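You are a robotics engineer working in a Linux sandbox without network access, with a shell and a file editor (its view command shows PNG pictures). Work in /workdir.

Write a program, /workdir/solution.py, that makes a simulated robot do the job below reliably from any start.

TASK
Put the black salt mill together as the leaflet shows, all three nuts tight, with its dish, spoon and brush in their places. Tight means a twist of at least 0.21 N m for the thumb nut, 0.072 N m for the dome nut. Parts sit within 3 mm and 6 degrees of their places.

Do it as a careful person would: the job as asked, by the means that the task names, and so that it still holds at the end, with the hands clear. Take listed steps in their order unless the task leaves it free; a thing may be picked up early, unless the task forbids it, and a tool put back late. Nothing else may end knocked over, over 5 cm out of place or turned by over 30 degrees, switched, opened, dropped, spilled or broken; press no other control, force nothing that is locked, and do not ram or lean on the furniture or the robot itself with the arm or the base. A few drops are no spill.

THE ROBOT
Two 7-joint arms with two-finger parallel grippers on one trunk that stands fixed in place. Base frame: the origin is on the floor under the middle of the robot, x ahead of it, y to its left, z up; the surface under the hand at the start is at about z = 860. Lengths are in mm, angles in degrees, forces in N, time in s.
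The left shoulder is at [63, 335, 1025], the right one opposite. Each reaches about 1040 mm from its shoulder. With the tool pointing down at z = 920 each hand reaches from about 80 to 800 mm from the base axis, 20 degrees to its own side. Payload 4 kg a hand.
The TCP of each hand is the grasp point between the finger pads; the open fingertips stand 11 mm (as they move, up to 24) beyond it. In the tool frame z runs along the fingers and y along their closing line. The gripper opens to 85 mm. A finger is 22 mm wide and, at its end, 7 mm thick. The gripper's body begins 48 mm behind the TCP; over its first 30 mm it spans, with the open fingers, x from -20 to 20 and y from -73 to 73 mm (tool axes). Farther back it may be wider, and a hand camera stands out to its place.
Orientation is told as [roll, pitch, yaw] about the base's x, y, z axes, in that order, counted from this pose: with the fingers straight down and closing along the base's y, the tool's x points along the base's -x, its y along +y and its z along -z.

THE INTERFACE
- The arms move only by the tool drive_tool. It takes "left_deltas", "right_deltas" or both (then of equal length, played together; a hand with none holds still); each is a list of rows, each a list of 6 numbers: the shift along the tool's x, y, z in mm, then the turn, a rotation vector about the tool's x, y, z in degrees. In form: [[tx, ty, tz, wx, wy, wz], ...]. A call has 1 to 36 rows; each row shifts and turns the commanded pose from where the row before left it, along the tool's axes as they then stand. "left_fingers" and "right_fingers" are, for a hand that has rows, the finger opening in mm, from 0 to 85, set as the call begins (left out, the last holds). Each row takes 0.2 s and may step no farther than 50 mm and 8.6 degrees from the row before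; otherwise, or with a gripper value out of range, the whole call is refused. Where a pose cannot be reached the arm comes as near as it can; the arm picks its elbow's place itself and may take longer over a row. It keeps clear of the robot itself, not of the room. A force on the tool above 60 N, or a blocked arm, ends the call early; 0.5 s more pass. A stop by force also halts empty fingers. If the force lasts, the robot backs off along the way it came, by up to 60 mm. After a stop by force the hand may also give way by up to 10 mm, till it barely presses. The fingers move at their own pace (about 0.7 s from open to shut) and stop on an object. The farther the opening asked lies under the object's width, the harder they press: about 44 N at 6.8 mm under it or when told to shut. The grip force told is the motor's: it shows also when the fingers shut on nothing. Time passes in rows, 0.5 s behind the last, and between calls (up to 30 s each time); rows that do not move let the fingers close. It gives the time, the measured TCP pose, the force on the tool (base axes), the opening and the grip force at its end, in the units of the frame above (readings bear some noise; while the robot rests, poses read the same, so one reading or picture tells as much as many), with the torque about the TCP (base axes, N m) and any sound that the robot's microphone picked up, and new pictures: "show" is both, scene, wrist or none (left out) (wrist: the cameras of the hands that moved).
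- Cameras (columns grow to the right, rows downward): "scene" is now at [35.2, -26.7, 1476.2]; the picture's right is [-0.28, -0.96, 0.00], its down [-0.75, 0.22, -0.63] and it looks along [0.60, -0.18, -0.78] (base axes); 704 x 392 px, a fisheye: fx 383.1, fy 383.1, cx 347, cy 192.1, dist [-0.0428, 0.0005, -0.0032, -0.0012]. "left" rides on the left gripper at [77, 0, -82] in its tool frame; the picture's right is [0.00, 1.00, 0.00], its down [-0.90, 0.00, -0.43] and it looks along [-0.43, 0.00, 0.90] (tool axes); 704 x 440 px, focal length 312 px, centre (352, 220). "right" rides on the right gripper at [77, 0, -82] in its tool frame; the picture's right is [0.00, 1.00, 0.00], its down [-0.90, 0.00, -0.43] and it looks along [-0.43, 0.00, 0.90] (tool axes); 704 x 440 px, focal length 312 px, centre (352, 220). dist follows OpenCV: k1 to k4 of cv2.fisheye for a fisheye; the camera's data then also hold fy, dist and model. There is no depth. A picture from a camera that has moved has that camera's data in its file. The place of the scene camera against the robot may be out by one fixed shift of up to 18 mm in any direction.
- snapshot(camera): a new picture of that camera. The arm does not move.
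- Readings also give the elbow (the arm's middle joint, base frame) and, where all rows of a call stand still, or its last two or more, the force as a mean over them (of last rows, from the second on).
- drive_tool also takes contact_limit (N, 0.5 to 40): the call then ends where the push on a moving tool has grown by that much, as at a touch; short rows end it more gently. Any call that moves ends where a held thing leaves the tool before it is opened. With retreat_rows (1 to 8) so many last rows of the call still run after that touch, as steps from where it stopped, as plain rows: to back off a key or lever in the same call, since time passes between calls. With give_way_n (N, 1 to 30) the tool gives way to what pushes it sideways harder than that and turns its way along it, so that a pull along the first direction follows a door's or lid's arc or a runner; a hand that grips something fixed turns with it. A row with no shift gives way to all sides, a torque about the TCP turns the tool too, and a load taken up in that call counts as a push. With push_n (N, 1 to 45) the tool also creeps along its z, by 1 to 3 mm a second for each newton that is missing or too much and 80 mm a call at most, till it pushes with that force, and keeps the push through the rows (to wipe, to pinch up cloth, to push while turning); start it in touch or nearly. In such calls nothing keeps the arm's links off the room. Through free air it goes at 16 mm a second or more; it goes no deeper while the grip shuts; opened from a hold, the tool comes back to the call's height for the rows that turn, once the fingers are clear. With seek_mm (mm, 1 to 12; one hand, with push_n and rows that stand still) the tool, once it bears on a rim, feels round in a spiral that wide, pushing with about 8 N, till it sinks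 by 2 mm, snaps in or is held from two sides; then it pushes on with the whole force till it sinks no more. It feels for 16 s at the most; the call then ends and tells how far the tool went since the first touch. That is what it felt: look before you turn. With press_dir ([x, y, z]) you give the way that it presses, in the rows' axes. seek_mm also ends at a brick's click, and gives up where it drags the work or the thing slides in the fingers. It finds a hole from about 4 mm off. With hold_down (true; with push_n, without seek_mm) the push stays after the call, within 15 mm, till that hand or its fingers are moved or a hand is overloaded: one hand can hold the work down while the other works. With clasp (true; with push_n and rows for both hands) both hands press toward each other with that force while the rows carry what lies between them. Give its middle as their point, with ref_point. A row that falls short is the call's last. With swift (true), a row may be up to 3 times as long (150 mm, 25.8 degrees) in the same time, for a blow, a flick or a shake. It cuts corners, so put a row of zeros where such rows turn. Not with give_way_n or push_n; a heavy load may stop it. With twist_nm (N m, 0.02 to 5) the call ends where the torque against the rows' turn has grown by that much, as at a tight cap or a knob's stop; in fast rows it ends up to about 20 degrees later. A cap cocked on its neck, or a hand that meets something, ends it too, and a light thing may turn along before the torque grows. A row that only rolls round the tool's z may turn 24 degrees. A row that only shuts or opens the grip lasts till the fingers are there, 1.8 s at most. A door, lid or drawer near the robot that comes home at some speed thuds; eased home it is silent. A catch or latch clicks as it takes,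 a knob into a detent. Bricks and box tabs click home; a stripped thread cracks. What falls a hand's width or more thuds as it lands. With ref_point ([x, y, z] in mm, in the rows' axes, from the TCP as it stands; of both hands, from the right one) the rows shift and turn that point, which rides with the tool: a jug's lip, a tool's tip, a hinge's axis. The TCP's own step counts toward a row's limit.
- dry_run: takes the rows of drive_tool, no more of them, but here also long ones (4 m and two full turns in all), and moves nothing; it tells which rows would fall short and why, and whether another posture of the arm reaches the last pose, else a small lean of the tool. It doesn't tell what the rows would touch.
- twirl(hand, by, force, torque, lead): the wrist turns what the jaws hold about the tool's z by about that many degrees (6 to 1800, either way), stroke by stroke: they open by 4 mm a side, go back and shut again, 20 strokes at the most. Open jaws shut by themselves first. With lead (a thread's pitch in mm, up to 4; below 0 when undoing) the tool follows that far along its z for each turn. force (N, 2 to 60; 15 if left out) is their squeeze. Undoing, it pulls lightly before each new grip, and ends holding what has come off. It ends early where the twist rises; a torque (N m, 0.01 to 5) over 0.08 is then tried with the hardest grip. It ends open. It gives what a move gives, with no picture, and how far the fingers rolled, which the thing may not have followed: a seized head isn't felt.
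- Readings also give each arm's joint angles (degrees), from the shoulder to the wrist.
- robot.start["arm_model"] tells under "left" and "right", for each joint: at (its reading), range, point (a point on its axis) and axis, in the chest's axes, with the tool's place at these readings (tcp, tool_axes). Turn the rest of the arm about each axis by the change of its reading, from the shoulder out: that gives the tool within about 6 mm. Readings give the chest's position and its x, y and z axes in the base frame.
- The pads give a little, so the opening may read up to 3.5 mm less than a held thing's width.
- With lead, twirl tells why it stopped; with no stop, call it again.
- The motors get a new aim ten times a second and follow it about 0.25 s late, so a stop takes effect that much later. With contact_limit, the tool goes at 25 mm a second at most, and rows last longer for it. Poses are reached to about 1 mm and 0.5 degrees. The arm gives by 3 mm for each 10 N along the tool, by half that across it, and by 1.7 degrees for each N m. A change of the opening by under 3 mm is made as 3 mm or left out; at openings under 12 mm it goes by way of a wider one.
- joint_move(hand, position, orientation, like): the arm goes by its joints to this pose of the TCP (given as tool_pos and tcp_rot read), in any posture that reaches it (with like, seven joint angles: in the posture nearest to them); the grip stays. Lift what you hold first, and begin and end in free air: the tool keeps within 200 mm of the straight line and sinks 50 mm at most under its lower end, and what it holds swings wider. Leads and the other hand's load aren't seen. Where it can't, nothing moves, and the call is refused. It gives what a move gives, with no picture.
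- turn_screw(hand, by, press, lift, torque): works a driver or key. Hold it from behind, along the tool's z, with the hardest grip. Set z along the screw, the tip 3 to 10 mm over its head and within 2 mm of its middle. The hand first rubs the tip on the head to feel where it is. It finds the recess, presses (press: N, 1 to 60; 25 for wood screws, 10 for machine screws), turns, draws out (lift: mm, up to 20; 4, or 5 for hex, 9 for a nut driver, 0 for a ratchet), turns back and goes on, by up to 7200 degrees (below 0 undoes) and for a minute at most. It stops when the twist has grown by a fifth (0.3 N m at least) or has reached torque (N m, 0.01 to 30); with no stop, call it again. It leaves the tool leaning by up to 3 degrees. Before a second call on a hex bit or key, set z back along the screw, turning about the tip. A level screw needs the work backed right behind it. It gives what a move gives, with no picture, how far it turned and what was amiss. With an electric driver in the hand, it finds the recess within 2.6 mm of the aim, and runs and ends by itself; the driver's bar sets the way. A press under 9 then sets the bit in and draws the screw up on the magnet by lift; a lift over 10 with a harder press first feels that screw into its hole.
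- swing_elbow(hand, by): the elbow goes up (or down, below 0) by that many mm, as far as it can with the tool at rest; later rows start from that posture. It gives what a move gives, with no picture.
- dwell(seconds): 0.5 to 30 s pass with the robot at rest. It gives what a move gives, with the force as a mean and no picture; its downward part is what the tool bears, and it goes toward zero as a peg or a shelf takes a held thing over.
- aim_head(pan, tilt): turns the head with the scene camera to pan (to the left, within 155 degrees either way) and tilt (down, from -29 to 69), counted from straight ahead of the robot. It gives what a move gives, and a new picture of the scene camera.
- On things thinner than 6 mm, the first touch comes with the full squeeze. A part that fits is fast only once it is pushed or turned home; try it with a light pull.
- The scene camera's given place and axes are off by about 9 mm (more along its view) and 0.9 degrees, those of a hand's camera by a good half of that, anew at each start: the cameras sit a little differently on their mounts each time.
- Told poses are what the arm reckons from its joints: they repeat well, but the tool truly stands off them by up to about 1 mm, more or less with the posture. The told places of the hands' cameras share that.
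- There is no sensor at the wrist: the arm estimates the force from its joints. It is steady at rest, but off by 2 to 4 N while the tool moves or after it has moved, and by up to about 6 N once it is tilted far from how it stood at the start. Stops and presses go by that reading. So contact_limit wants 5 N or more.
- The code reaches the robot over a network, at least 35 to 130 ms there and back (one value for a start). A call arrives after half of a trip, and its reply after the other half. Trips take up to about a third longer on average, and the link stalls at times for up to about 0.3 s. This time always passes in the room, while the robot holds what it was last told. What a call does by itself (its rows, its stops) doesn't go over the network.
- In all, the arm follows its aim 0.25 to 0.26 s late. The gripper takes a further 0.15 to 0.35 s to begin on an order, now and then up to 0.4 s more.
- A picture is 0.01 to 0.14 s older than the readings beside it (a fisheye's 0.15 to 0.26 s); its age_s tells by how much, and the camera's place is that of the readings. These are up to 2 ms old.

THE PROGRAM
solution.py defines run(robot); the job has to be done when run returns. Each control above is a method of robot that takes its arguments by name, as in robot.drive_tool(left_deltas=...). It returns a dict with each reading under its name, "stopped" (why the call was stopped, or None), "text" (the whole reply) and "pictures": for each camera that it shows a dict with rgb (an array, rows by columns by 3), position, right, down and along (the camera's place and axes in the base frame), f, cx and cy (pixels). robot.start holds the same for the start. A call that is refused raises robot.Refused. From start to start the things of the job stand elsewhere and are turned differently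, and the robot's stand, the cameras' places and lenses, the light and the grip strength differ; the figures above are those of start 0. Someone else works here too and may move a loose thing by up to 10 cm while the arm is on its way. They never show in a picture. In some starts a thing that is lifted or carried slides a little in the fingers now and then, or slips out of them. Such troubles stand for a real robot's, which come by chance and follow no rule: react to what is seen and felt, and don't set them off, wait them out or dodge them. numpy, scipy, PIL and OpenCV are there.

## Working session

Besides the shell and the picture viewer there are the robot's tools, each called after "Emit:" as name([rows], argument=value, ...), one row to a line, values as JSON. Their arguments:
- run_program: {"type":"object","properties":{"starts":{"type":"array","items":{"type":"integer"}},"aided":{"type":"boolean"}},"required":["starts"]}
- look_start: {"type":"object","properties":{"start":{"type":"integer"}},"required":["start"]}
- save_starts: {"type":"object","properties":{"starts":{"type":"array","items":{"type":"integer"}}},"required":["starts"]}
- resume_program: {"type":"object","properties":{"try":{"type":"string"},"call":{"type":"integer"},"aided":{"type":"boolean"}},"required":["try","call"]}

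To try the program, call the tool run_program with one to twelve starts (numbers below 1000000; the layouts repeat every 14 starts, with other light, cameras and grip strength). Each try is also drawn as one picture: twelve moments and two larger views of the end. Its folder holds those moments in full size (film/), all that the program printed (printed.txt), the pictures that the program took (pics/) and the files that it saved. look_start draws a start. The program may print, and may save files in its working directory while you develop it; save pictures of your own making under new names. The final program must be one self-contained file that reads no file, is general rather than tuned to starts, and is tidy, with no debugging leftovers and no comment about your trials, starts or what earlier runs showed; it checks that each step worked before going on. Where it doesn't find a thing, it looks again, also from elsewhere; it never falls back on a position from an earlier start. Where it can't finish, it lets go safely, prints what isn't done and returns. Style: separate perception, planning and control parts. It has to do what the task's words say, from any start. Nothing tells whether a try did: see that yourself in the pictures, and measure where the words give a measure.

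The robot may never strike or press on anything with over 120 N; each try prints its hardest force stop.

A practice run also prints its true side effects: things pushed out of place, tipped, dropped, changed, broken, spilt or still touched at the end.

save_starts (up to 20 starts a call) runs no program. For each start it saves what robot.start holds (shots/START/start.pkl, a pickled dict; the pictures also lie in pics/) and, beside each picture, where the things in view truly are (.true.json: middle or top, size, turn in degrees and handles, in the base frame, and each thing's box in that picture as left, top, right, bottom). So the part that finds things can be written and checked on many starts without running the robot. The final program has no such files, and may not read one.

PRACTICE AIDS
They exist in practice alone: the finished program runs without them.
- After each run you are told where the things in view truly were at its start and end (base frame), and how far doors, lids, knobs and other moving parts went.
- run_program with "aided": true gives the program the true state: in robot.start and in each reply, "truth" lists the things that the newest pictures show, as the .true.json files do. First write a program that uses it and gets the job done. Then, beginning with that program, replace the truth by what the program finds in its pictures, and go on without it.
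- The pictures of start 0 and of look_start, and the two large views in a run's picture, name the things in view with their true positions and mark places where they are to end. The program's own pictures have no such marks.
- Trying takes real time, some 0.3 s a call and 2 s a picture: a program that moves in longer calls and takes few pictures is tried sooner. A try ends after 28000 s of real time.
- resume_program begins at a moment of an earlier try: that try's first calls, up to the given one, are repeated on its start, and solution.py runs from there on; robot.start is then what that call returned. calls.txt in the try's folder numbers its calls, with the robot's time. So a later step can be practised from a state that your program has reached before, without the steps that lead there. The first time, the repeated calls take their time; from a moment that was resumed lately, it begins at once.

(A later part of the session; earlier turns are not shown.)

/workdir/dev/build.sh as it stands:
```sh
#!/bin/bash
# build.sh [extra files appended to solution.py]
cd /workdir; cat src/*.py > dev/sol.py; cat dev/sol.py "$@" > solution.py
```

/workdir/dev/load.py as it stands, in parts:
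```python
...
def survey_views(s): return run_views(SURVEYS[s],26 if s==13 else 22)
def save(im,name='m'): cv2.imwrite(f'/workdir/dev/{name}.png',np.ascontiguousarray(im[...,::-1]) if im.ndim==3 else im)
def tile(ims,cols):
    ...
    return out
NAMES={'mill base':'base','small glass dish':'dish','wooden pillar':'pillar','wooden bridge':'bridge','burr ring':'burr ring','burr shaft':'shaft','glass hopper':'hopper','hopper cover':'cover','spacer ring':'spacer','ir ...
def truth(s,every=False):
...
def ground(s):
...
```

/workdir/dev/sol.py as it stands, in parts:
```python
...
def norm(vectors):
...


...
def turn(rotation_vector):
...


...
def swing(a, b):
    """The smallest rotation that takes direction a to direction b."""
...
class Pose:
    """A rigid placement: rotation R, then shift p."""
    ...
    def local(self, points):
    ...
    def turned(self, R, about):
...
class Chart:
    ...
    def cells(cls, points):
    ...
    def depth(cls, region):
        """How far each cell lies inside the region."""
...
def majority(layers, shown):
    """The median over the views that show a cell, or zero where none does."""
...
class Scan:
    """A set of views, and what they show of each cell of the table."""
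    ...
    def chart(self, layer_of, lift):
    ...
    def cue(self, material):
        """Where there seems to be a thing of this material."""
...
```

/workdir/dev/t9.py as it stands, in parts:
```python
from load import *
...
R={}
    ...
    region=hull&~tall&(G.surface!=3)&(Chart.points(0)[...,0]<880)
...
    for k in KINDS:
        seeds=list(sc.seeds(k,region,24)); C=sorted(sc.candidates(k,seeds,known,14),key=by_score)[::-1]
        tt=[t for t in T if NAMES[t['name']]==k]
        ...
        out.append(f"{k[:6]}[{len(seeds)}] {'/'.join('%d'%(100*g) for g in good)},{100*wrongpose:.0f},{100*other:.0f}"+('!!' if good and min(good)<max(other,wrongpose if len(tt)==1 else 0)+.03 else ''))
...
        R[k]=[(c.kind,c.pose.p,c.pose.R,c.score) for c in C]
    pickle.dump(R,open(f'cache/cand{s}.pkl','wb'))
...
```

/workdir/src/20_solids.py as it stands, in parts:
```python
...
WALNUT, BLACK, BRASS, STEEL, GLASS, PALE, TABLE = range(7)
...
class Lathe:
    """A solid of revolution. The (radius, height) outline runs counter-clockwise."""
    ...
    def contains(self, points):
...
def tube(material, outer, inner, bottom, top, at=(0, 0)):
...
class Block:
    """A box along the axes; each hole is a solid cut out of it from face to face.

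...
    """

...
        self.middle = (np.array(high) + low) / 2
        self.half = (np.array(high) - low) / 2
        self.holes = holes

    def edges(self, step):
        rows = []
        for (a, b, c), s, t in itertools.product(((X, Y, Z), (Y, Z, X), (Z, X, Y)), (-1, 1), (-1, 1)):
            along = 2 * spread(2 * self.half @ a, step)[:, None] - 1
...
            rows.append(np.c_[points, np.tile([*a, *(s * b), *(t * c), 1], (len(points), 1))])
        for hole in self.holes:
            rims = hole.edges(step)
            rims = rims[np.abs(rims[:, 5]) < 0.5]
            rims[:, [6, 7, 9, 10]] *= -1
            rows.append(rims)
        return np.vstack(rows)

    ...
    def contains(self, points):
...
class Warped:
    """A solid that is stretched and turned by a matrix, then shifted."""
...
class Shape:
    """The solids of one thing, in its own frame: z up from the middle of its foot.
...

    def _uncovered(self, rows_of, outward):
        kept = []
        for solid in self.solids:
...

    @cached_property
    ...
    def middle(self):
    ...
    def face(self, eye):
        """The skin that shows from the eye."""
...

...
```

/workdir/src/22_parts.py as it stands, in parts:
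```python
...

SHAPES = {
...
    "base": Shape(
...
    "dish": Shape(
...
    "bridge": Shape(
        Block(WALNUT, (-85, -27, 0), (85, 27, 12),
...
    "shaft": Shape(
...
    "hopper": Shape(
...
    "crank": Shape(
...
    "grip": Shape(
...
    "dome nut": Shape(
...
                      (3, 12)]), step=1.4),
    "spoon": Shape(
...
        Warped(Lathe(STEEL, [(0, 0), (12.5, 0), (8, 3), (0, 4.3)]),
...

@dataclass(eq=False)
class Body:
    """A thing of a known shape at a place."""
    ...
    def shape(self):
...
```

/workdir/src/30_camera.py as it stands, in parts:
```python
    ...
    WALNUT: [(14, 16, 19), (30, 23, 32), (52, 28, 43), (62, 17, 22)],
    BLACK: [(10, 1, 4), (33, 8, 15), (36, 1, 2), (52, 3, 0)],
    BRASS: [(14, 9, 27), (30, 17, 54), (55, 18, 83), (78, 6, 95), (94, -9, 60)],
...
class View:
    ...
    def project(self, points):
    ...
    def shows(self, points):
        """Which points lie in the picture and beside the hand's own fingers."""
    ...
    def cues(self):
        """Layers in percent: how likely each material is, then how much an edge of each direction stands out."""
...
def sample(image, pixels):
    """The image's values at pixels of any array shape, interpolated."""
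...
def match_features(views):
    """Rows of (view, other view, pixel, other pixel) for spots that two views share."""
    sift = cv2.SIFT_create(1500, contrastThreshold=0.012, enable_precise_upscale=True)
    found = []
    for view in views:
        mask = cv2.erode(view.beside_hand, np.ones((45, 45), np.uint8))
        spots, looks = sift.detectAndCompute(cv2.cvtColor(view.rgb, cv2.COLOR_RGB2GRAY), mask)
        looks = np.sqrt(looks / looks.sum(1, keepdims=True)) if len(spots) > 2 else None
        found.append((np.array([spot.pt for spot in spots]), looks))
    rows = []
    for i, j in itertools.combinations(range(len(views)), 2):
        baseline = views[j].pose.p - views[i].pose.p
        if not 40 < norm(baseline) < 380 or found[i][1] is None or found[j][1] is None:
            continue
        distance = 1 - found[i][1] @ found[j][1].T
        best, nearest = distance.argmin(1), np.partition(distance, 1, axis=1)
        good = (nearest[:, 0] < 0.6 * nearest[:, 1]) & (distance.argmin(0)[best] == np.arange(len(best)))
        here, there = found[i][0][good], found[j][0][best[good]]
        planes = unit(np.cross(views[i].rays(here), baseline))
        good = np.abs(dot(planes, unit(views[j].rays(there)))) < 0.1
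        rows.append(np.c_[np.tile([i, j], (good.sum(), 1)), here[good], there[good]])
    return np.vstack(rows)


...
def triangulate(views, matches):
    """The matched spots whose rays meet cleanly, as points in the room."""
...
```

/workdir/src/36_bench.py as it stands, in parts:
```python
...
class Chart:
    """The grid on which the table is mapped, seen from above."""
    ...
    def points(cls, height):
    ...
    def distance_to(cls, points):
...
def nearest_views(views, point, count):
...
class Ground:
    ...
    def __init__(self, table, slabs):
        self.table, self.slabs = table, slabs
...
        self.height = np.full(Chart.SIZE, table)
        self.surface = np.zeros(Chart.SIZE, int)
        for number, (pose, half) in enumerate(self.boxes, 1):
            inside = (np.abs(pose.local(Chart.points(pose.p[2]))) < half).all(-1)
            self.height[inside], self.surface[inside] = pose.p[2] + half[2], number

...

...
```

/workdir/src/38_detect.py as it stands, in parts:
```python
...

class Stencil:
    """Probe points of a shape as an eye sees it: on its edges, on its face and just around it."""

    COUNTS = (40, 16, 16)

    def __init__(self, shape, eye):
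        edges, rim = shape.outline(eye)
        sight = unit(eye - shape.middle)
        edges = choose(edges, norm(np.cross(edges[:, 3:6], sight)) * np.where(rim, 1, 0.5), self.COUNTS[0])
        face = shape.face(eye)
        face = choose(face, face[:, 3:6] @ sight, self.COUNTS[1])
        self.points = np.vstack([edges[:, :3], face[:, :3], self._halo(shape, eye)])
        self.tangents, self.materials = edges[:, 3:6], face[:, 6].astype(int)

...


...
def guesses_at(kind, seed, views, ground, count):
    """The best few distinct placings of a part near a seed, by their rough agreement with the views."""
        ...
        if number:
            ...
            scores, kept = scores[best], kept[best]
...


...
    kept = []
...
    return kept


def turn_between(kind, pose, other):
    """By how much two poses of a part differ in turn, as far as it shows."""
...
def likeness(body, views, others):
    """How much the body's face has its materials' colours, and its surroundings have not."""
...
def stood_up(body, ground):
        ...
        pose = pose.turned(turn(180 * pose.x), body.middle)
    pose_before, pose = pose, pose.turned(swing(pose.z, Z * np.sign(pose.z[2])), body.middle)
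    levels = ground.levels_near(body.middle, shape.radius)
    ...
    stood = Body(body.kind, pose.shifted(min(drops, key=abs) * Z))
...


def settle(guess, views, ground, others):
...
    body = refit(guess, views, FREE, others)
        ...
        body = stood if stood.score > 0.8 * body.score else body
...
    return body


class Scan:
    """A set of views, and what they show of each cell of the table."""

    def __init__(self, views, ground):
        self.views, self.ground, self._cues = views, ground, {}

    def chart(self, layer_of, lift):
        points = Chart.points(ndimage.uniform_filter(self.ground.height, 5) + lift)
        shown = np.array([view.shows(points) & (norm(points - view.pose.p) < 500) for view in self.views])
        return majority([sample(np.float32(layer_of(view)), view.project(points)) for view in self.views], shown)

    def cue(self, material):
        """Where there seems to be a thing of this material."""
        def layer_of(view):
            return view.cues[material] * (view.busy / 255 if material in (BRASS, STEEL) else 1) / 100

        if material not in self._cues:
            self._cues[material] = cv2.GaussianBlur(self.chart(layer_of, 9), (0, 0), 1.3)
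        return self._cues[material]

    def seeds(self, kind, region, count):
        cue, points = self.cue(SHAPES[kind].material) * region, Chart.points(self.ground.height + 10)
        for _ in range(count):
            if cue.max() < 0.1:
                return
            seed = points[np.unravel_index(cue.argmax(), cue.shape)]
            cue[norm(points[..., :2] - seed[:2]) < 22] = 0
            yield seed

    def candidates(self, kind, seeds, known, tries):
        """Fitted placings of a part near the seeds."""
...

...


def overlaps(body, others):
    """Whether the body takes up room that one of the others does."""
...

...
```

```bash
cd /workdir && python - <<'E'
s=open('src/20_solids.py').read()
s=s.replace('''    """A box along the axes; each hole is a solid cut out of it from face to face."""

    def __init__(self, material, low, high, holes=()):
        self.material = material
''','''    """A box along the axes; each hole is a solid cut out of it from face to face.

    Rounded edges show farther inside, by the bevel.
    """

    def __init__(self, material, low, high, holes=(), bevel=0.2):
        self.material, self.bevel = material, bevel
''').replace("points = self.middle + self.half * (along * a + s * b + t * c)","points = self.middle + (self.half - self.bevel) * (along * a + s * b + t * c)")
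s=s.replace('''    def _uncovered(self, rows_of, outward):
        rows = np.vstack([rows_of(solid) for solid in self.solids])
        probes = rows[:, :3] + 0.3 * outward(rows)
        return rows[~np.any([solid.contains(probes) for solid in self.solids], 0)]
''','''    def _uncovered(self, rows_of, outward):
        kept = []
        for solid in self.solids:
            rows = rows_of(solid)
            for other in self.solids:
                if other is not solid:
                    rows = rows[~other.contains(rows[:, :3] + 0.7 * outward(rows))]
            kept.append(rows)
        return np.vstack(kept)
''')
open('src/20_solids.py','w').write(s)
s=open('src/22_parts.py').read()
s='''PLATE_TOP, STUD_X, CUP_X, CUP_Y, CRANK_ARM = 14.0, 68.0, 45.0, 54.0, 57.0

SHAPES = {
    "board": Shape(Block(PALE, (-145, -120, 0), (145, 120, 18)), step=6),
    "base": Shape(
        Block(BLACK, (-95, -50, 0), (95, 68, PLATE_TOP), bevel=1),
        tube(BRASS, 33.7, 29.8, PLATE_TOP, 18.5),
        *[tube(STEEL, 3.7, 0, PLATE_TOP, 95, (side * STUD_X, 0)) for side in (-1, 1)],
        *[tube(BRASS, 10, 6.3, PLATE_TOP, 32.5, (side * CUP_X, CUP_Y)) for side in (-1, 1)],
        step=3, period=360),
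    "dish": Shape(
        Lathe(GLASS, [(0, 0), (28.6, 0), (28.6, 34.5), (25.2, 34.5), (25.2, 4), (0, 4)]), step=2.5),
    "pillar": Shape(tube(WALNUT, 11.3, 4.5, 0, 52), reversible=True),
    "bridge": Shape(
        Block(WALNUT, (-85, -27, 0), (85, 27, 12),
              [tube(WALNUT, radius, 0, 0, 12, (x, 0)) for radius, x in ((16.6, 0), (4.5, -STUD_X), (4.5, STUD_X))]),
        step=2.5, period=180, reversible=True),
    "thumb nut": Shape(Lathe(BRASS, [(4, 0), (8.5, 0), (8.5, 4.3), (14.7, 4.3), (14.7, 14), (4, 14)]), step=1.6),
    "burr ring": Shape(Lathe(STEEL, [(10.5, 0), (15.7, 0), (15.7, 12), (21, 12), (21, 20), (10.5, 20)])),
    "shaft": Shape(
        Lathe(STEEL, [(0, 0), (10, 0), (10, 15.5), (13.9, 15.5), (13.9, 18.4), (4.8, 31.5), (4.8, 74), (0, 74)]),
        Block(STEEL, (-3.1, -3.1, 74), (3.1, 3.1, 83.5)), tube(STEEL, 2.4, 0, 83.5, 94.3),
        step=1.6, period=90, sunk=12),
    "hopper": Shape(
        tube(GLASS, 24.9, 21.5, 0, 46), tube(BRASS, 25.3, 24.9, 0, 6.5), tube(BRASS, 25.3, 24.9, 39.5, 46),
        step=2.5, reversible=True),
    "cover": Shape(Lathe(WALNUT, [(5.1, 0), (21, 0), (21, 7.2), (26.8, 7.2), (26.8, 17), (5.1, 17)])),
    "spacer": Shape(tube(BRASS, 9.7, 5.4, 0, 9.8), step=1.4, reversible=True),
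    "crank": Shape(
        Block(BLACK, (-9, -9, 0), (9, 9, 10), [Block(BLACK, (-3.4, -3.4, -0.1), (3.4, 3.4, 10.1))]),
        Block(BLACK, (9, -6.2, 1), (63.8, 6.2, 8.8), bevel=0.4), tube(STEEL, 2.7, 0, 8.8, 27.7, (CRANK_ARM, 0)),
        step=1.6, period=360),
    "grip": Shape(
        Lathe(WALNUT, [(3.5, 0), (7.7, 0), (7.7, 18.8), (10.8, 20.3), (11.7, 22.7), (11.7, 28.8), (10.4, 31),
                       (7, 33.2), (0, 33.2), (0, 22), (3.5, 22)]), step=1.6),
    "dome nut": Shape(
        Lathe(BRASS, [(3, 0), (10.7, 0), (10.7, 12), (9.1, 14.8), (7, 17.4), (4, 18.8), (0, 19.3), (0, 12),
                      (3, 12)]), step=1.4),
    "spoon": Shape(
        Lathe(WALNUT, [(0, 0), (6, 0), (5.9, 30), (5.2, 57), (3.5, 59), (0, 59)]), tube(STEEL, 2, 0, 59, 71),
        Warped(Lathe(STEEL, [(0, 0), (12.5, 0), (8, 3), (0, 4.3)]),
               [(1, 0, 0), (0, 0, 1), (0, -1.44, 0)], (0, -1.2, 88.3)), period=360, sunk=14),
    "brush": Shape(
        Lathe(WALNUT, [(0, 0), (6, 0), (5.6, 55), (4, 59), (0, 59)]),
        Lathe(BRASS, [(0, 59), (5.2, 59), (6.5, 72), (0, 72)]),
        Lathe(PALE, [(0, 72), (6, 72), (8.8, 88), (8.7, 95), (5.5, 99), (0, 99)]), sunk=14),
}


'''+s[s.index("@dataclass(eq=False)"):]
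open('src/22_parts.py','w').write(s)

s=open('src/36_bench.py').read().rstrip()+'''

    def clearance(self, points):
        """How far each point is from the table and the slabs; below zero inside them."""
        gaps = [box_gap(pose.local(points), half) for pose, half in self.boxes]
        return np.min([points[..., 2] - self.table, *gaps], 0)


'''
s=s.replace("self.boxes()","self.boxes").replace('''    def boxes(self):
        return [(slab.pose @ Pose(slab.shape.solids[0].middle), slab.shape.solids[0].half) for slab in self.slabs]

''','').replace('''        self.table, self.slabs = table, slabs
''','''        self.table, self.slabs = table, slabs
        self.boxes = [(slab.pose @ Pose(slab.shape.solids[0].middle), slab.shape.solids[0].half) for slab in slabs]
''')
open('src/36_bench.py','w').write(s)
s=open('src/20_solids.py').read().rstrip()+'''


def box_gap(points, half):
    """How far each point is from a box about the origin; below zero inside it."""
    beyond = np.abs(points) - half
    return norm(np.maximum(beyond, 0)) + np.minimum(beyond.max(-1), 0)


'''
open('src/20_solids.py','w').write(s)

s=open('src/38_detect.py').read()
s=s.replace('''    """A guess fitted to the views, and scored by its edges and colours."""''','''    """A guess fitted to the views, and scored by its edges, its colours and how well it rests."""''')
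s=s.replace('''    body.score += 0.3 * likeness(body, views, others)
''','''    hover = abs(ground.clearance(body.cloud).min()) if body is not stood else 0
    body.score += 0.3 * likeness(body, views, others) - np.clip(0.05 * (hover - 1.5), 0, 0.15)
''')
s=s.replace('''    return stood if norm(stood.cloud - body.cloud).max() < 4.5 else None
''','''    rests = -shape.sunk - 3 < ground.clearance(stood.cloud).min() < 1
    return stood if rests and norm(stood.cloud - pose_before(shape.cloud)).max() < 4.5 else None
''').replace('''    pose = pose.turned(swing(pose.z, Z''','''    pose_before, pose = pose, pose.turned(swing(pose.z, Z''')
s=s.replace('''        guesses = []
        for seed in seeds:
            views = nearest_views(self.views, seed, 6)
            if len(views) > 1:
                guesses += guesses_at(kind, seed, views, self.ground, 3)
        guesses = [guess for guess in sorted(guesses, key=by_score)[::-1] if not overlaps(guess, known)]
        return [settle(guess, nearest_views(self.views, guess.middle, 7), self.ground, [*self.ground.slabs, *known])
                for guess in guesses[:tries] if guess.score > 0.5 * guesses[0].score]
''','''        def best_at(places):
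            near = [(place, nearest_views(self.views, place, 6)) for place in places]
            return [guess for place, views in near if len(views) > 1
                    for guess in guesses_at(kind, place, views, self.ground, 4) if not overlaps(guess, known)]

        guesses = distinct(best_at(seeds), tries)
        guesses = distinct(guesses + best_at(guess.middle for guess in distinct(guesses, 3, 360)), tries)
        return distinct([settle(guess, nearest_views(self.views, guess.middle, 7), self.ground, self.ground.slabs + known)
                         for guess in guesses if guess.score > 0.4 * guesses[0].score], tries)
''')
s=s.replace('''    found = []
    for row, k in zip(scores, kept):
        pose = Pose(middles[k] + shifts[row.argmax()], rotations[k]) @ Pose(-shape.middle)
        if not any(norm(pose.p - other.pose.p) < 7 and turn_between(kind, pose, other.pose) < 35 for other in found):
            found.append(Body(kind, pose, row.max()))
        if len(found) == count:
            break
    return found
''','''    return distinct([Body(kind, Pose(middles[k] + shifts[row.argmax()], rotations[k]) @ Pose(-shape.middle), row.max())
                     for row, k in zip(scores, kept)], count)


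def distinct(bodies, count, angle=35):
    """The best few of the bodies that differ in place or turn."""
    kept = []
    for body in sorted(bodies, key=by_score, reverse=True):
        if len(kept) < count and not any(norm(body.middle - other.middle) < 6
                                         and turn_between(body.kind, body.pose, other.pose) < angle for other in kept):
            kept.append(body)
    return kept
''')
s=s.replace("if material in (BRASS, STEEL, BLACK) else","if material in (BRASS, STEEL) else")
open('src/38_detect.py','w').write(s)
s=open('src/30_camera.py').read()
s=s.replace("BLACK: [(10, 1, 4), (35, 3, 7), (52, 3, 0)]","BLACK: [(10, 1, 4), (33, 8, 15), (36, 1, 2), (52, 3, 0)]")
open('src/30_camera.py','w').write(s)
s=open('dev/t9.py').read()
s=s.replace("KINDS=[k for k in SHAPES if k not in('board','base')]","KINDS=['bridge','cover','dish','hopper','pillar','grip','burr ring','crank','spoon','brush','shaft','thumb nut','dome nut','spacer']")
s=s.replace("    out=[]\n","    out=[]; known=[]\n").replace("sc.candidates(k,seeds,[],12)","sc.candidates(k,seeds,known,14)")
s=s.replace("        R[k]=","""        if SHAPES[k].material!=BRASS:
            for c in distinct(C,2 if k=='pillar' else 1,360):
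                known.append(c); region&=Chart.distance_to(c.cloud)>4
        R[k]=""")
open('dev/t9.py','w').write(s)
E
dev/build.sh; cd dev; export OMP_NUM_THREADS=1 OPENBLAS_NUM_THREADS=1; (python t9.py 0 2 4 6 8 10 12 & python t9.py 1 3 5 7 9 11 13; wait) | sed 's/\[24\]//g' | sort -n
```

```text
0 30 bridge 87,32,48 cover 82,43,29 dish 77,66,33 hopper 56,28,0 pillar 94/87,34,34 grip 93,67,13 burr r 64,51,21 crank 78,65,50 spoon 82,0,44 brush 69,0,32 shaft 56,0,23 thumb  89/62,48,23 dome n 82,49,49 spacer 79,40,48
1 29 bridge 76,18,48 cover 85,46,36 dish[18] 67,53,35 hopper[15] 57,21,0 pillar 69/91,45,41 grip 99,54,28 burr r 63,37,33 crank 81,67,7 spoon 69,0,28 brush 0,0,41!! shaft 52,0,19 thumb  0/72,41,31!! dome n 89,42,51 spacer 73,0,46
2 26 bridge 94,37,0 cover 85,47,33 dish[15] 69,59,36 hopper[13] 59,19,6 pillar 103/97,0,47 grip 92,64,33 burr r 76,43,28 crank 84,69,50 spoon 76,0,45 brush 67,0,44 shaft 52,0,26 thumb  60/56,48,30 dome n 89,50,58 spacer 82,51,47
3 27 bridge 85,50,44 cover 96,52,37 dish 68,57,31 hopper 62,19,12 pillar 88/69,51,49 grip 94,67,27 burr r 72,33,35 crank 78,65,33 spoon 76,0,48 brush 71,0,35 shaft 54,0,28 thumb  50/83,43,19 dome n 70,41,38 spacer 75,43,37
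4 25 bridge 95,0,0 cover 90,47,25 dish 79,69,34 hopper 61,23,0 pillar 95/92,36,52 grip 77,52,24 burr r 77,40,34 crank 77,62,28 spoon 0,0,39!! brush 70,0,43 shaft 58,0,28 thumb  85/91,50,30 dome n ,0,85 spacer 78,0,46
5 28 bridge 98,47,0 cover 95,48,31 dish 76,64,30 hopper 67,23,0 pillar 68/98,41,49 grip 90,68,26 burr r 0,0,47!! crank 92,78,32 spoon 78,0,22 brush 0,0,40!! shaft 70,0,42 thumb  71/58,50,20 dome n 89,51,53 spacer 74,38,46
6 28 bridge 84,0,0 cover 88,51,30 dish[15] 74,67,32 hopper[15] 60,22,0 pillar 86/86,47,29 grip 89,24,0 burr r 75,34,33 crank 77,63,18 spoon 0,0,21!! brush 0,0,36!! shaft 67,37,33 thumb  78/81,49,29 dome n 79,42,45 spacer 71,42,29
7 28 bridge 94,58,55 cover 86,54,31 dish[21] 71,57,0 hopper[19] 49,24,0 pillar 91/68,36,39 grip 74,48,29 burr r 68,36,34 crank 66,51,29 spoon 79,0,42 brush 69,0,46 shaft 49,21,26 thumb  82/79,45,22 dome n 74,36,42 spacer 65,0,29
8 26 bridge 97,56,0 cover 98,52,34 dish 76,62,38 hopper 64,17,9 pillar 101/101,50,67 grip 95,56,25 burr r 80,43,34 crank 85,71,36 spoon 0,0,25!! brush 0,0,21!! shaft 52,0,27 thumb  57/54,48,30 dome n 91,53,43 spacer 74,34,51
9 25 bridge 97,58,52 cover 84,46,29 dish[14] 77,62,36 hopper[11] 56,22,0 pillar 94/100,0,50 grip 82,0,28 burr r 71,45,33 crank 78,65,35 spoon 79,0,56 brush 79,28,32 shaft 53,0,32 thumb  0/91,51,27!! dome n ,0,69 spacer 55,25,49
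10 29 bridge 93,56,0 cover 77,48,37 dish[12] 72,63,32 hopper[13] 52,20,0 pillar 98/86,37,40 grip 84,61,16 burr r 63,35,34 crank 65,54,53 spoon 0,0,23!! brush 0,0,42!! shaft 50,0,37 thumb  83/86,50,16 dome n 0,0,47!! spacer 64,36,46
11 27 bridge 97,41,0 cover 92,49,41 dish[11] 77,65,38 hopper[10] 62,18,0 pillar 99/95,0,53 grip 73,0,30 burr r 68,24,35 crank 80,65,28 spoon 81,0,28 brush 66,0,36 shaft 57,0,31 thumb  74/54,46,27 dome n ,0,56 spacer 83,39,51
12 26 bridge 89,57,0 cover 83,38,29 dish 72,66,49 hopper 68,26,0 pillar 66/92,0,46 grip 87,0,12 burr r 74,41,36 crank 86,74,39 spoon 81,0,43 brush 69,0,60 shaft 60,0,18 thumb  58/61,46,33 dome n 94,58,45 spacer 78,36,47
13 26 bridge 84,39,0 cover 81,42,32 dish 65,57,34 hopper 54,32,0 pillar 105/96,0,28 grip 84,33,35 burr r 70,30,40 crank 82,68,38 spoon 78,0,49 brush 73,0,29 shaft 50,28,19 thumb  50/90,51,30 dome n 64,47,48 spacer 0,0,40!!
```

```bash
cd /workdir/dev; export OMP_NUM_THREADS=1 OPENBLAS_NUM_THREADS=1; cat > t8.py <<'E'
from load import *
ims=[]
for s in (1,5,6,9,10,13):
    V,m,l,e=survey_views(s); P=triangulate(V,m); V=V[:22]; G=ground(s); sc=Scan(V,G)
    top=sc.chart(lambda v:v.cues[TABLE]+v.cues[PALE]+v.cues[BRASS],0)>50
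    lab_,n=ndimage.label(ndimage.binary_opening(top,iterations=2)); big=lab_==np.bincount(lab_[lab_>0]).argmax()
    H=cv2.convexHull(cv2.findNonZero(np.uint8(big)))
    im=np.uint8(np.clip(np.sqrt(np.dstack([sc.cue(WALNUT),sc.cue(BRASS),sc.cue(STEEL)]))*300,0,255))
    cv2.polylines(im,[H],True,(255,255,255))
    ims.append(cv2.resize(im[::-1,::-1][20:220,20:480],None,fx=1.55,fy=1.55))
save(tile(ims,2))
E
python t8.py
```

```text
(no output)
```

View /workdir/dev/m.png

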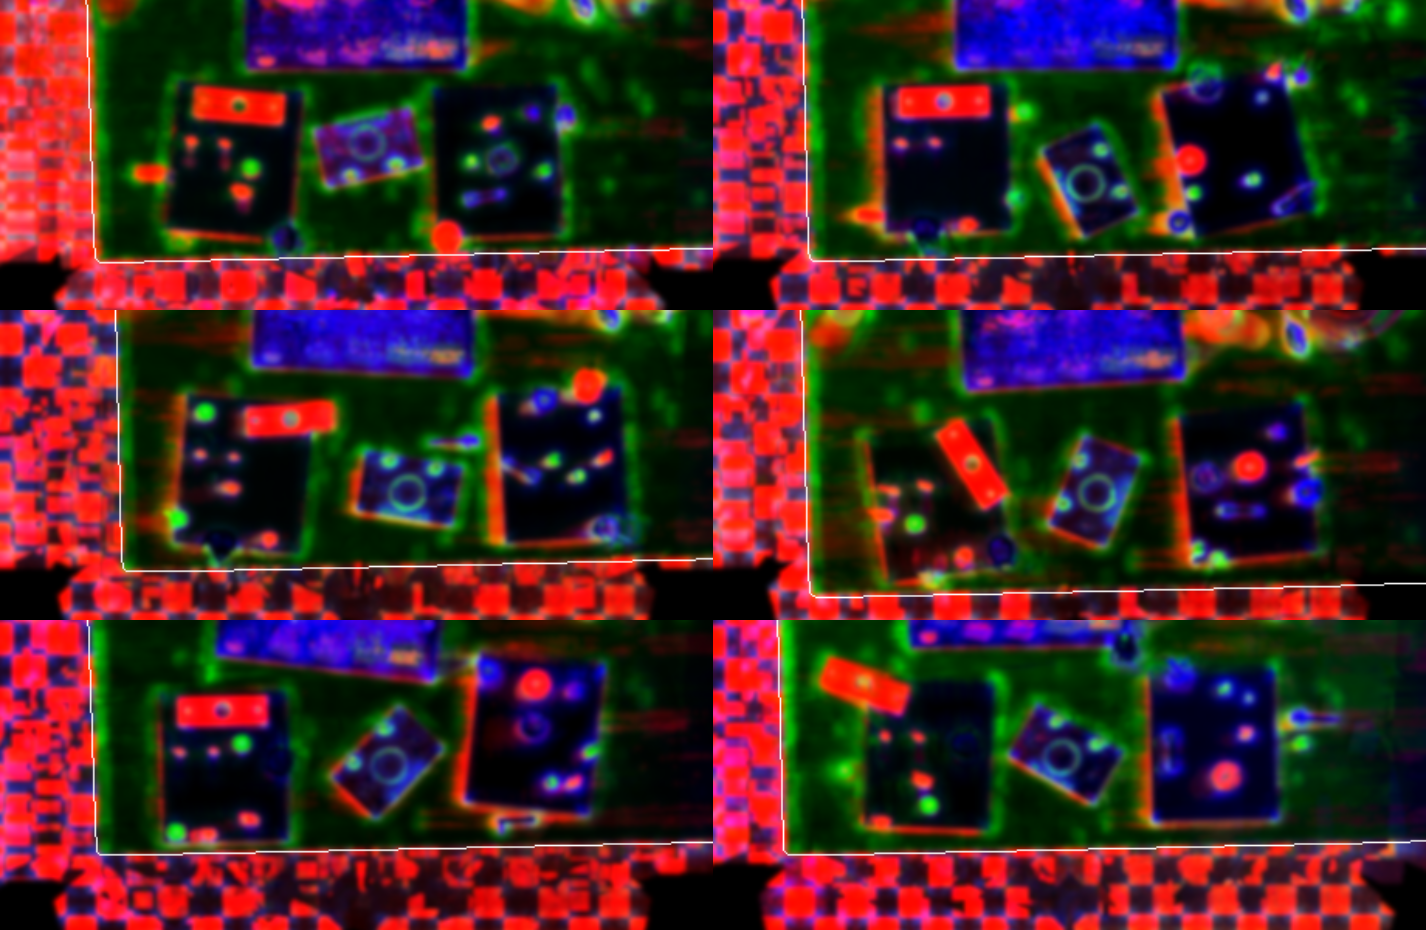

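```bash
cd /workdir && python - <<'E'
s=open('src/38_detect.py').read()
a=s.index("class Scan:"); b=s.index("def overlaps(")
s=s[:a]+'''class Scan:
    """A set of views, and what they show of each cell of the table."""

    def __init__(self, views, ground):
        self.views, self.ground, self._cues = views, ground, {}

    def chart(self, layer_of, lift):
        points = Chart.points(ndimage.uniform_filter(self.ground.height, 5) + lift)
        shown = np.array([view.shows(points) & (norm(points - view.pose.p) < 500) for view in self.views])
        return majority([sample(np.float32(layer_of(view)), view.project(points)) for view in self.views], shown)

    def table_top(self):
        """The cells that the table covers."""
        wooden = self.chart(lambda view: view.cues[[TABLE, PALE, BRASS]].sum(0), 0) > 50
        patches = ndimage.label(ndimage.binary_opening(wooden, iterations=2))[0]
        largest = np.uint8(patches == np.bincount(patches[patches > 0]).argmax())
        return cv2.fillConvexPoly(largest, cv2.convexHull(cv2.findNonZero(largest)), 1) > 0

    def cue(self, material):
        """Where there seems to be a thing of this material."""
        if material not in self._cues:
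            layer = self.chart(lambda view: view.cues[material] / 100 * (0.1 + view.busy / 255), 9)
            self._cues[material] = cv2.GaussianBlur(layer, (0, 0), 1.2)
        return self._cues[material]

    def seeds(self, kind, region, count):
        cue, points = self.cue(SHAPES[kind].material) * region, Chart.points(self.ground.height + 10)
        for _ in range(count):
            if cue.max() < 0.05:
                return
            seed = points[np.unravel_index(cue.argmax(), cue.shape)]
            cue[norm(points[..., :2] - seed[:2]) < 20] = 0
            yield seed

    def candidates(self, kind, seeds, known, tries=14):
        """Fitted placings of a part near the seeds, best first."""
        def best_at(places):
            near = [(place, nearest_views(self.views, place, 6)) for place in places]
            return [guess for place, views in near if len(views) > 1
                    for guess in guesses_at(kind, place, views, self.ground, 4) if not overlaps(guess, known)]

        guesses = distinct(best_at(seeds), tries)
        guesses = distinct(guesses + best_at(guess.middle for guess in distinct(guesses, 3, 360)), tries)
        others = self.ground.slabs + known
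        return distinct([settle(guess, nearest_views(self.views, guess.middle, 7), self.ground, others)
                         for guess in guesses if guess.score > 0.3 * guesses[0].score], tries)

    def find(self, kinds, region, known, seeds=24):
        """As many of the listed parts as show in the region, beside the known bodies."""
        found = []
        for group in LOOKALIKES:
            wanted = [kind for kind in kinds if kind in group]
            for body in found:
                region = region & (Chart.distance_to(body.cloud) > 4)
            options = {kind: self.candidates(kind, self.seeds(kind, region, seeds), known + found) for kind in set(wanted)}
            found += best_together([distinct([body for body in options[kind] if body.score > LEAST_SCORE[kind]], 5, 360)
                                    for kind in wanted])
        return found


def best_together(options, taken=()):
    """One body or none from each list, such that none overlap and their scores add up highest."""
    if not options:
        return list(taken)
    ways = [best_together(options[1:], (*taken, body)) for body in options[0] if not overlaps(body, taken)]
    return max([*ways, best_together(options[1:], taken)], key=lambda way: sum(body.score - 0.3 for body in way))


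def tall_things(points, table):
    """Of the points in the room, those on things that are taller than any part, and the cells under them."""
    points = points[points[:, 2] > table + 25]
    points = points[cKDTree(points).query(points, 6)[0][:, -1] < 20]
    patches = ndimage.label(Chart.distance_to(points) < 15)[0]
    tall = np.isin(patches, patches[Chart.cells(points[points[:, 2] > table + 135])])
    return points[tall[Chart.cells(points)]], ndimage.binary_fill_holes(tall)


'''+s[b:]
s=s.replace('''class Stencil:''','''# Parts that are told apart together; the plainer ones come first.
LOOKALIKES = (("bridge",), ("cover",), ("dish", "hopper"), ("pillar", "grip"), ("burr ring",), ("crank",),
              ("spoon", "brush"), ("shaft",), ("thumb nut", "dome nut", "spacer"))

# What a fit has to score to count as that part.
LEAST_SCORE = {"bridge": 0.6, "cover": 0.5, "dish": 0.48, "hopper": 0.34, "pillar": 0.52, "grip": 0.5,
               "burr ring": 0.44, "crank": 0.5, "spoon": 0.5, "brush": 0.48, "shaft": 0.38,
               "thumb nut": 0.38, "dome nut": 0.45, "spacer": 0.45}


class Stencil:''')
open('src/38_detect.py','w').write(s)
E
cat > dev/t9.py <<'E'
from load import *
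KINDS=[k for g in LOOKALIKES for k in g]+['pillar','thumb nut']
def ok(c,t): return NAMES[t['name']]==c.kind and norm((c.middle-t['centre'])[:2])<9 and (abs(c.tilt-t['tilt'])<12 or c.shape.reversible and abs(180-c.tilt-t['tilt'])<12)
for s in map(int,sys.argv[1:]):
    V,m,l,e=survey_views(s); P=triangulate(V,m); V=V[:22]; G=ground(s); t0=time.time()
    sc=Scan(V,G); T=truth(s); pts,tall=tall_things(P,G.table); top=sc.table_top()
    F=sc.find(KINDS,(Chart.depth(top)>7)&~tall&(G.surface!=3),[])
    pickle.dump(([(c.kind,c.pose.p,c.pose.R,c.score) for c in F],pts,tall,top),open(f'cache/found{s}.pkl','wb'))
    print(s,round(time.time()-t0),len(F),'missed',[(t['name'],t['centre'],t['tilt']) for t in T[1:] if t['name']!='mill base' and not any(ok(c,t) for c in F)],'extra',[(c.kind,c.middle.round(),round(c.tilt),round(c.score,2)) for c in F if not any(ok(c,t) for t in T)],'tilts',[(c.kind[:5],round(c.tilt),t['tilt']) for c in F for t in T if ok(c,t) and (c.tilt>1 or t['tilt'])],flush=True)
E
dev/build.sh; cd dev; export OMP_NUM_THREADS=1 OPENBLAS_NUM_THREADS=1; (python t9.py 0 2 4 6 8 10 12 & python t9.py 1 3 5 7 9 11 13; wait) | sed 's/array//g; s/np.float64//g' | sort -n
```

```text
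0 32 16 missed [] extra [] tilts [('hoppe', 91, 90), ('burr ', 64, 65), ('thumb', 45, 45)]
1 30 15 missed [('thumb nut', [436.0, 338.0, 875.0], 90)] extra [] tilts [('pilla', 89, 90), ('burr ', 64, 65)]
2 29 16 missed [] extra [] tilts [('dish', 30, 31), ('thumb', 45, 45), ('thumb', 180, 180)]
3 30 16 missed [] extra [] tilts [('pilla', 91, 90), ('pilla', 72, 73), ('thumb', 180, 180)]
4 25 15 missed [('salt spoon', [592.0, 477.0, 917.0], 0)] extra [('dome nut', ([ 518., -191.,  887.]), 0, (0.85))] tilts [('crank', 21, 22)]
5 28 15 missed [('burr ring', [471.0, -211.0, 870.0], 0)] extra [] tilts [('pilla', 90, 90), ('thumb', 44, 45), ('thumb', 180, 180)]
6 26 15 missed [('burr brush', [615.0, 236.0, 913.0], 0)] extra [] tilts [('shaft', 101, 99)]
7 25 15 missed [('burr ring', [714.0, -314.0, 888.0], 0)] extra [] tilts [('grip', 180, 180), ('pilla', 90, 90), ('crank', 19, 20), ('shaft', 98, 99)]
8 25 16 missed [] extra [] tilts [('thumb', 180, 180), ('thumb', 59, 59)]
9 25 15 missed [('thumb nut', [372.0, 262.0, 873.0], 56)] extra [('dome nut', ([ 435., -250.,  888.]), 0, (0.69))] tilts []
10 26 15 missed [('burr shaft', [765.0, -424.0, 913.0], 0)] extra [] tilts [('crank', 87, 90)]
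11 26 15 missed [('burr ring', [737.0, -340.0, 888.0], 0)] extra [('dome nut', ([539.,  17., 887.]), 8, (0.56))] tilts [('thumb', 180, 180)]
12 28 16 missed [] extra [] tilts [('dish', 37, 37), ('hoppe', 25, 26), ('pilla', 90, 90), ('thumb', 44, 44), ('thumb', 45, 45)]
13 28 16 missed [] extra [] tilts [('bridg', 11, 11), ('hoppe', 90, 90), ('shaft', 99, 99), ('dome ', 93, 90), ('thumb', 180, 180)]
```

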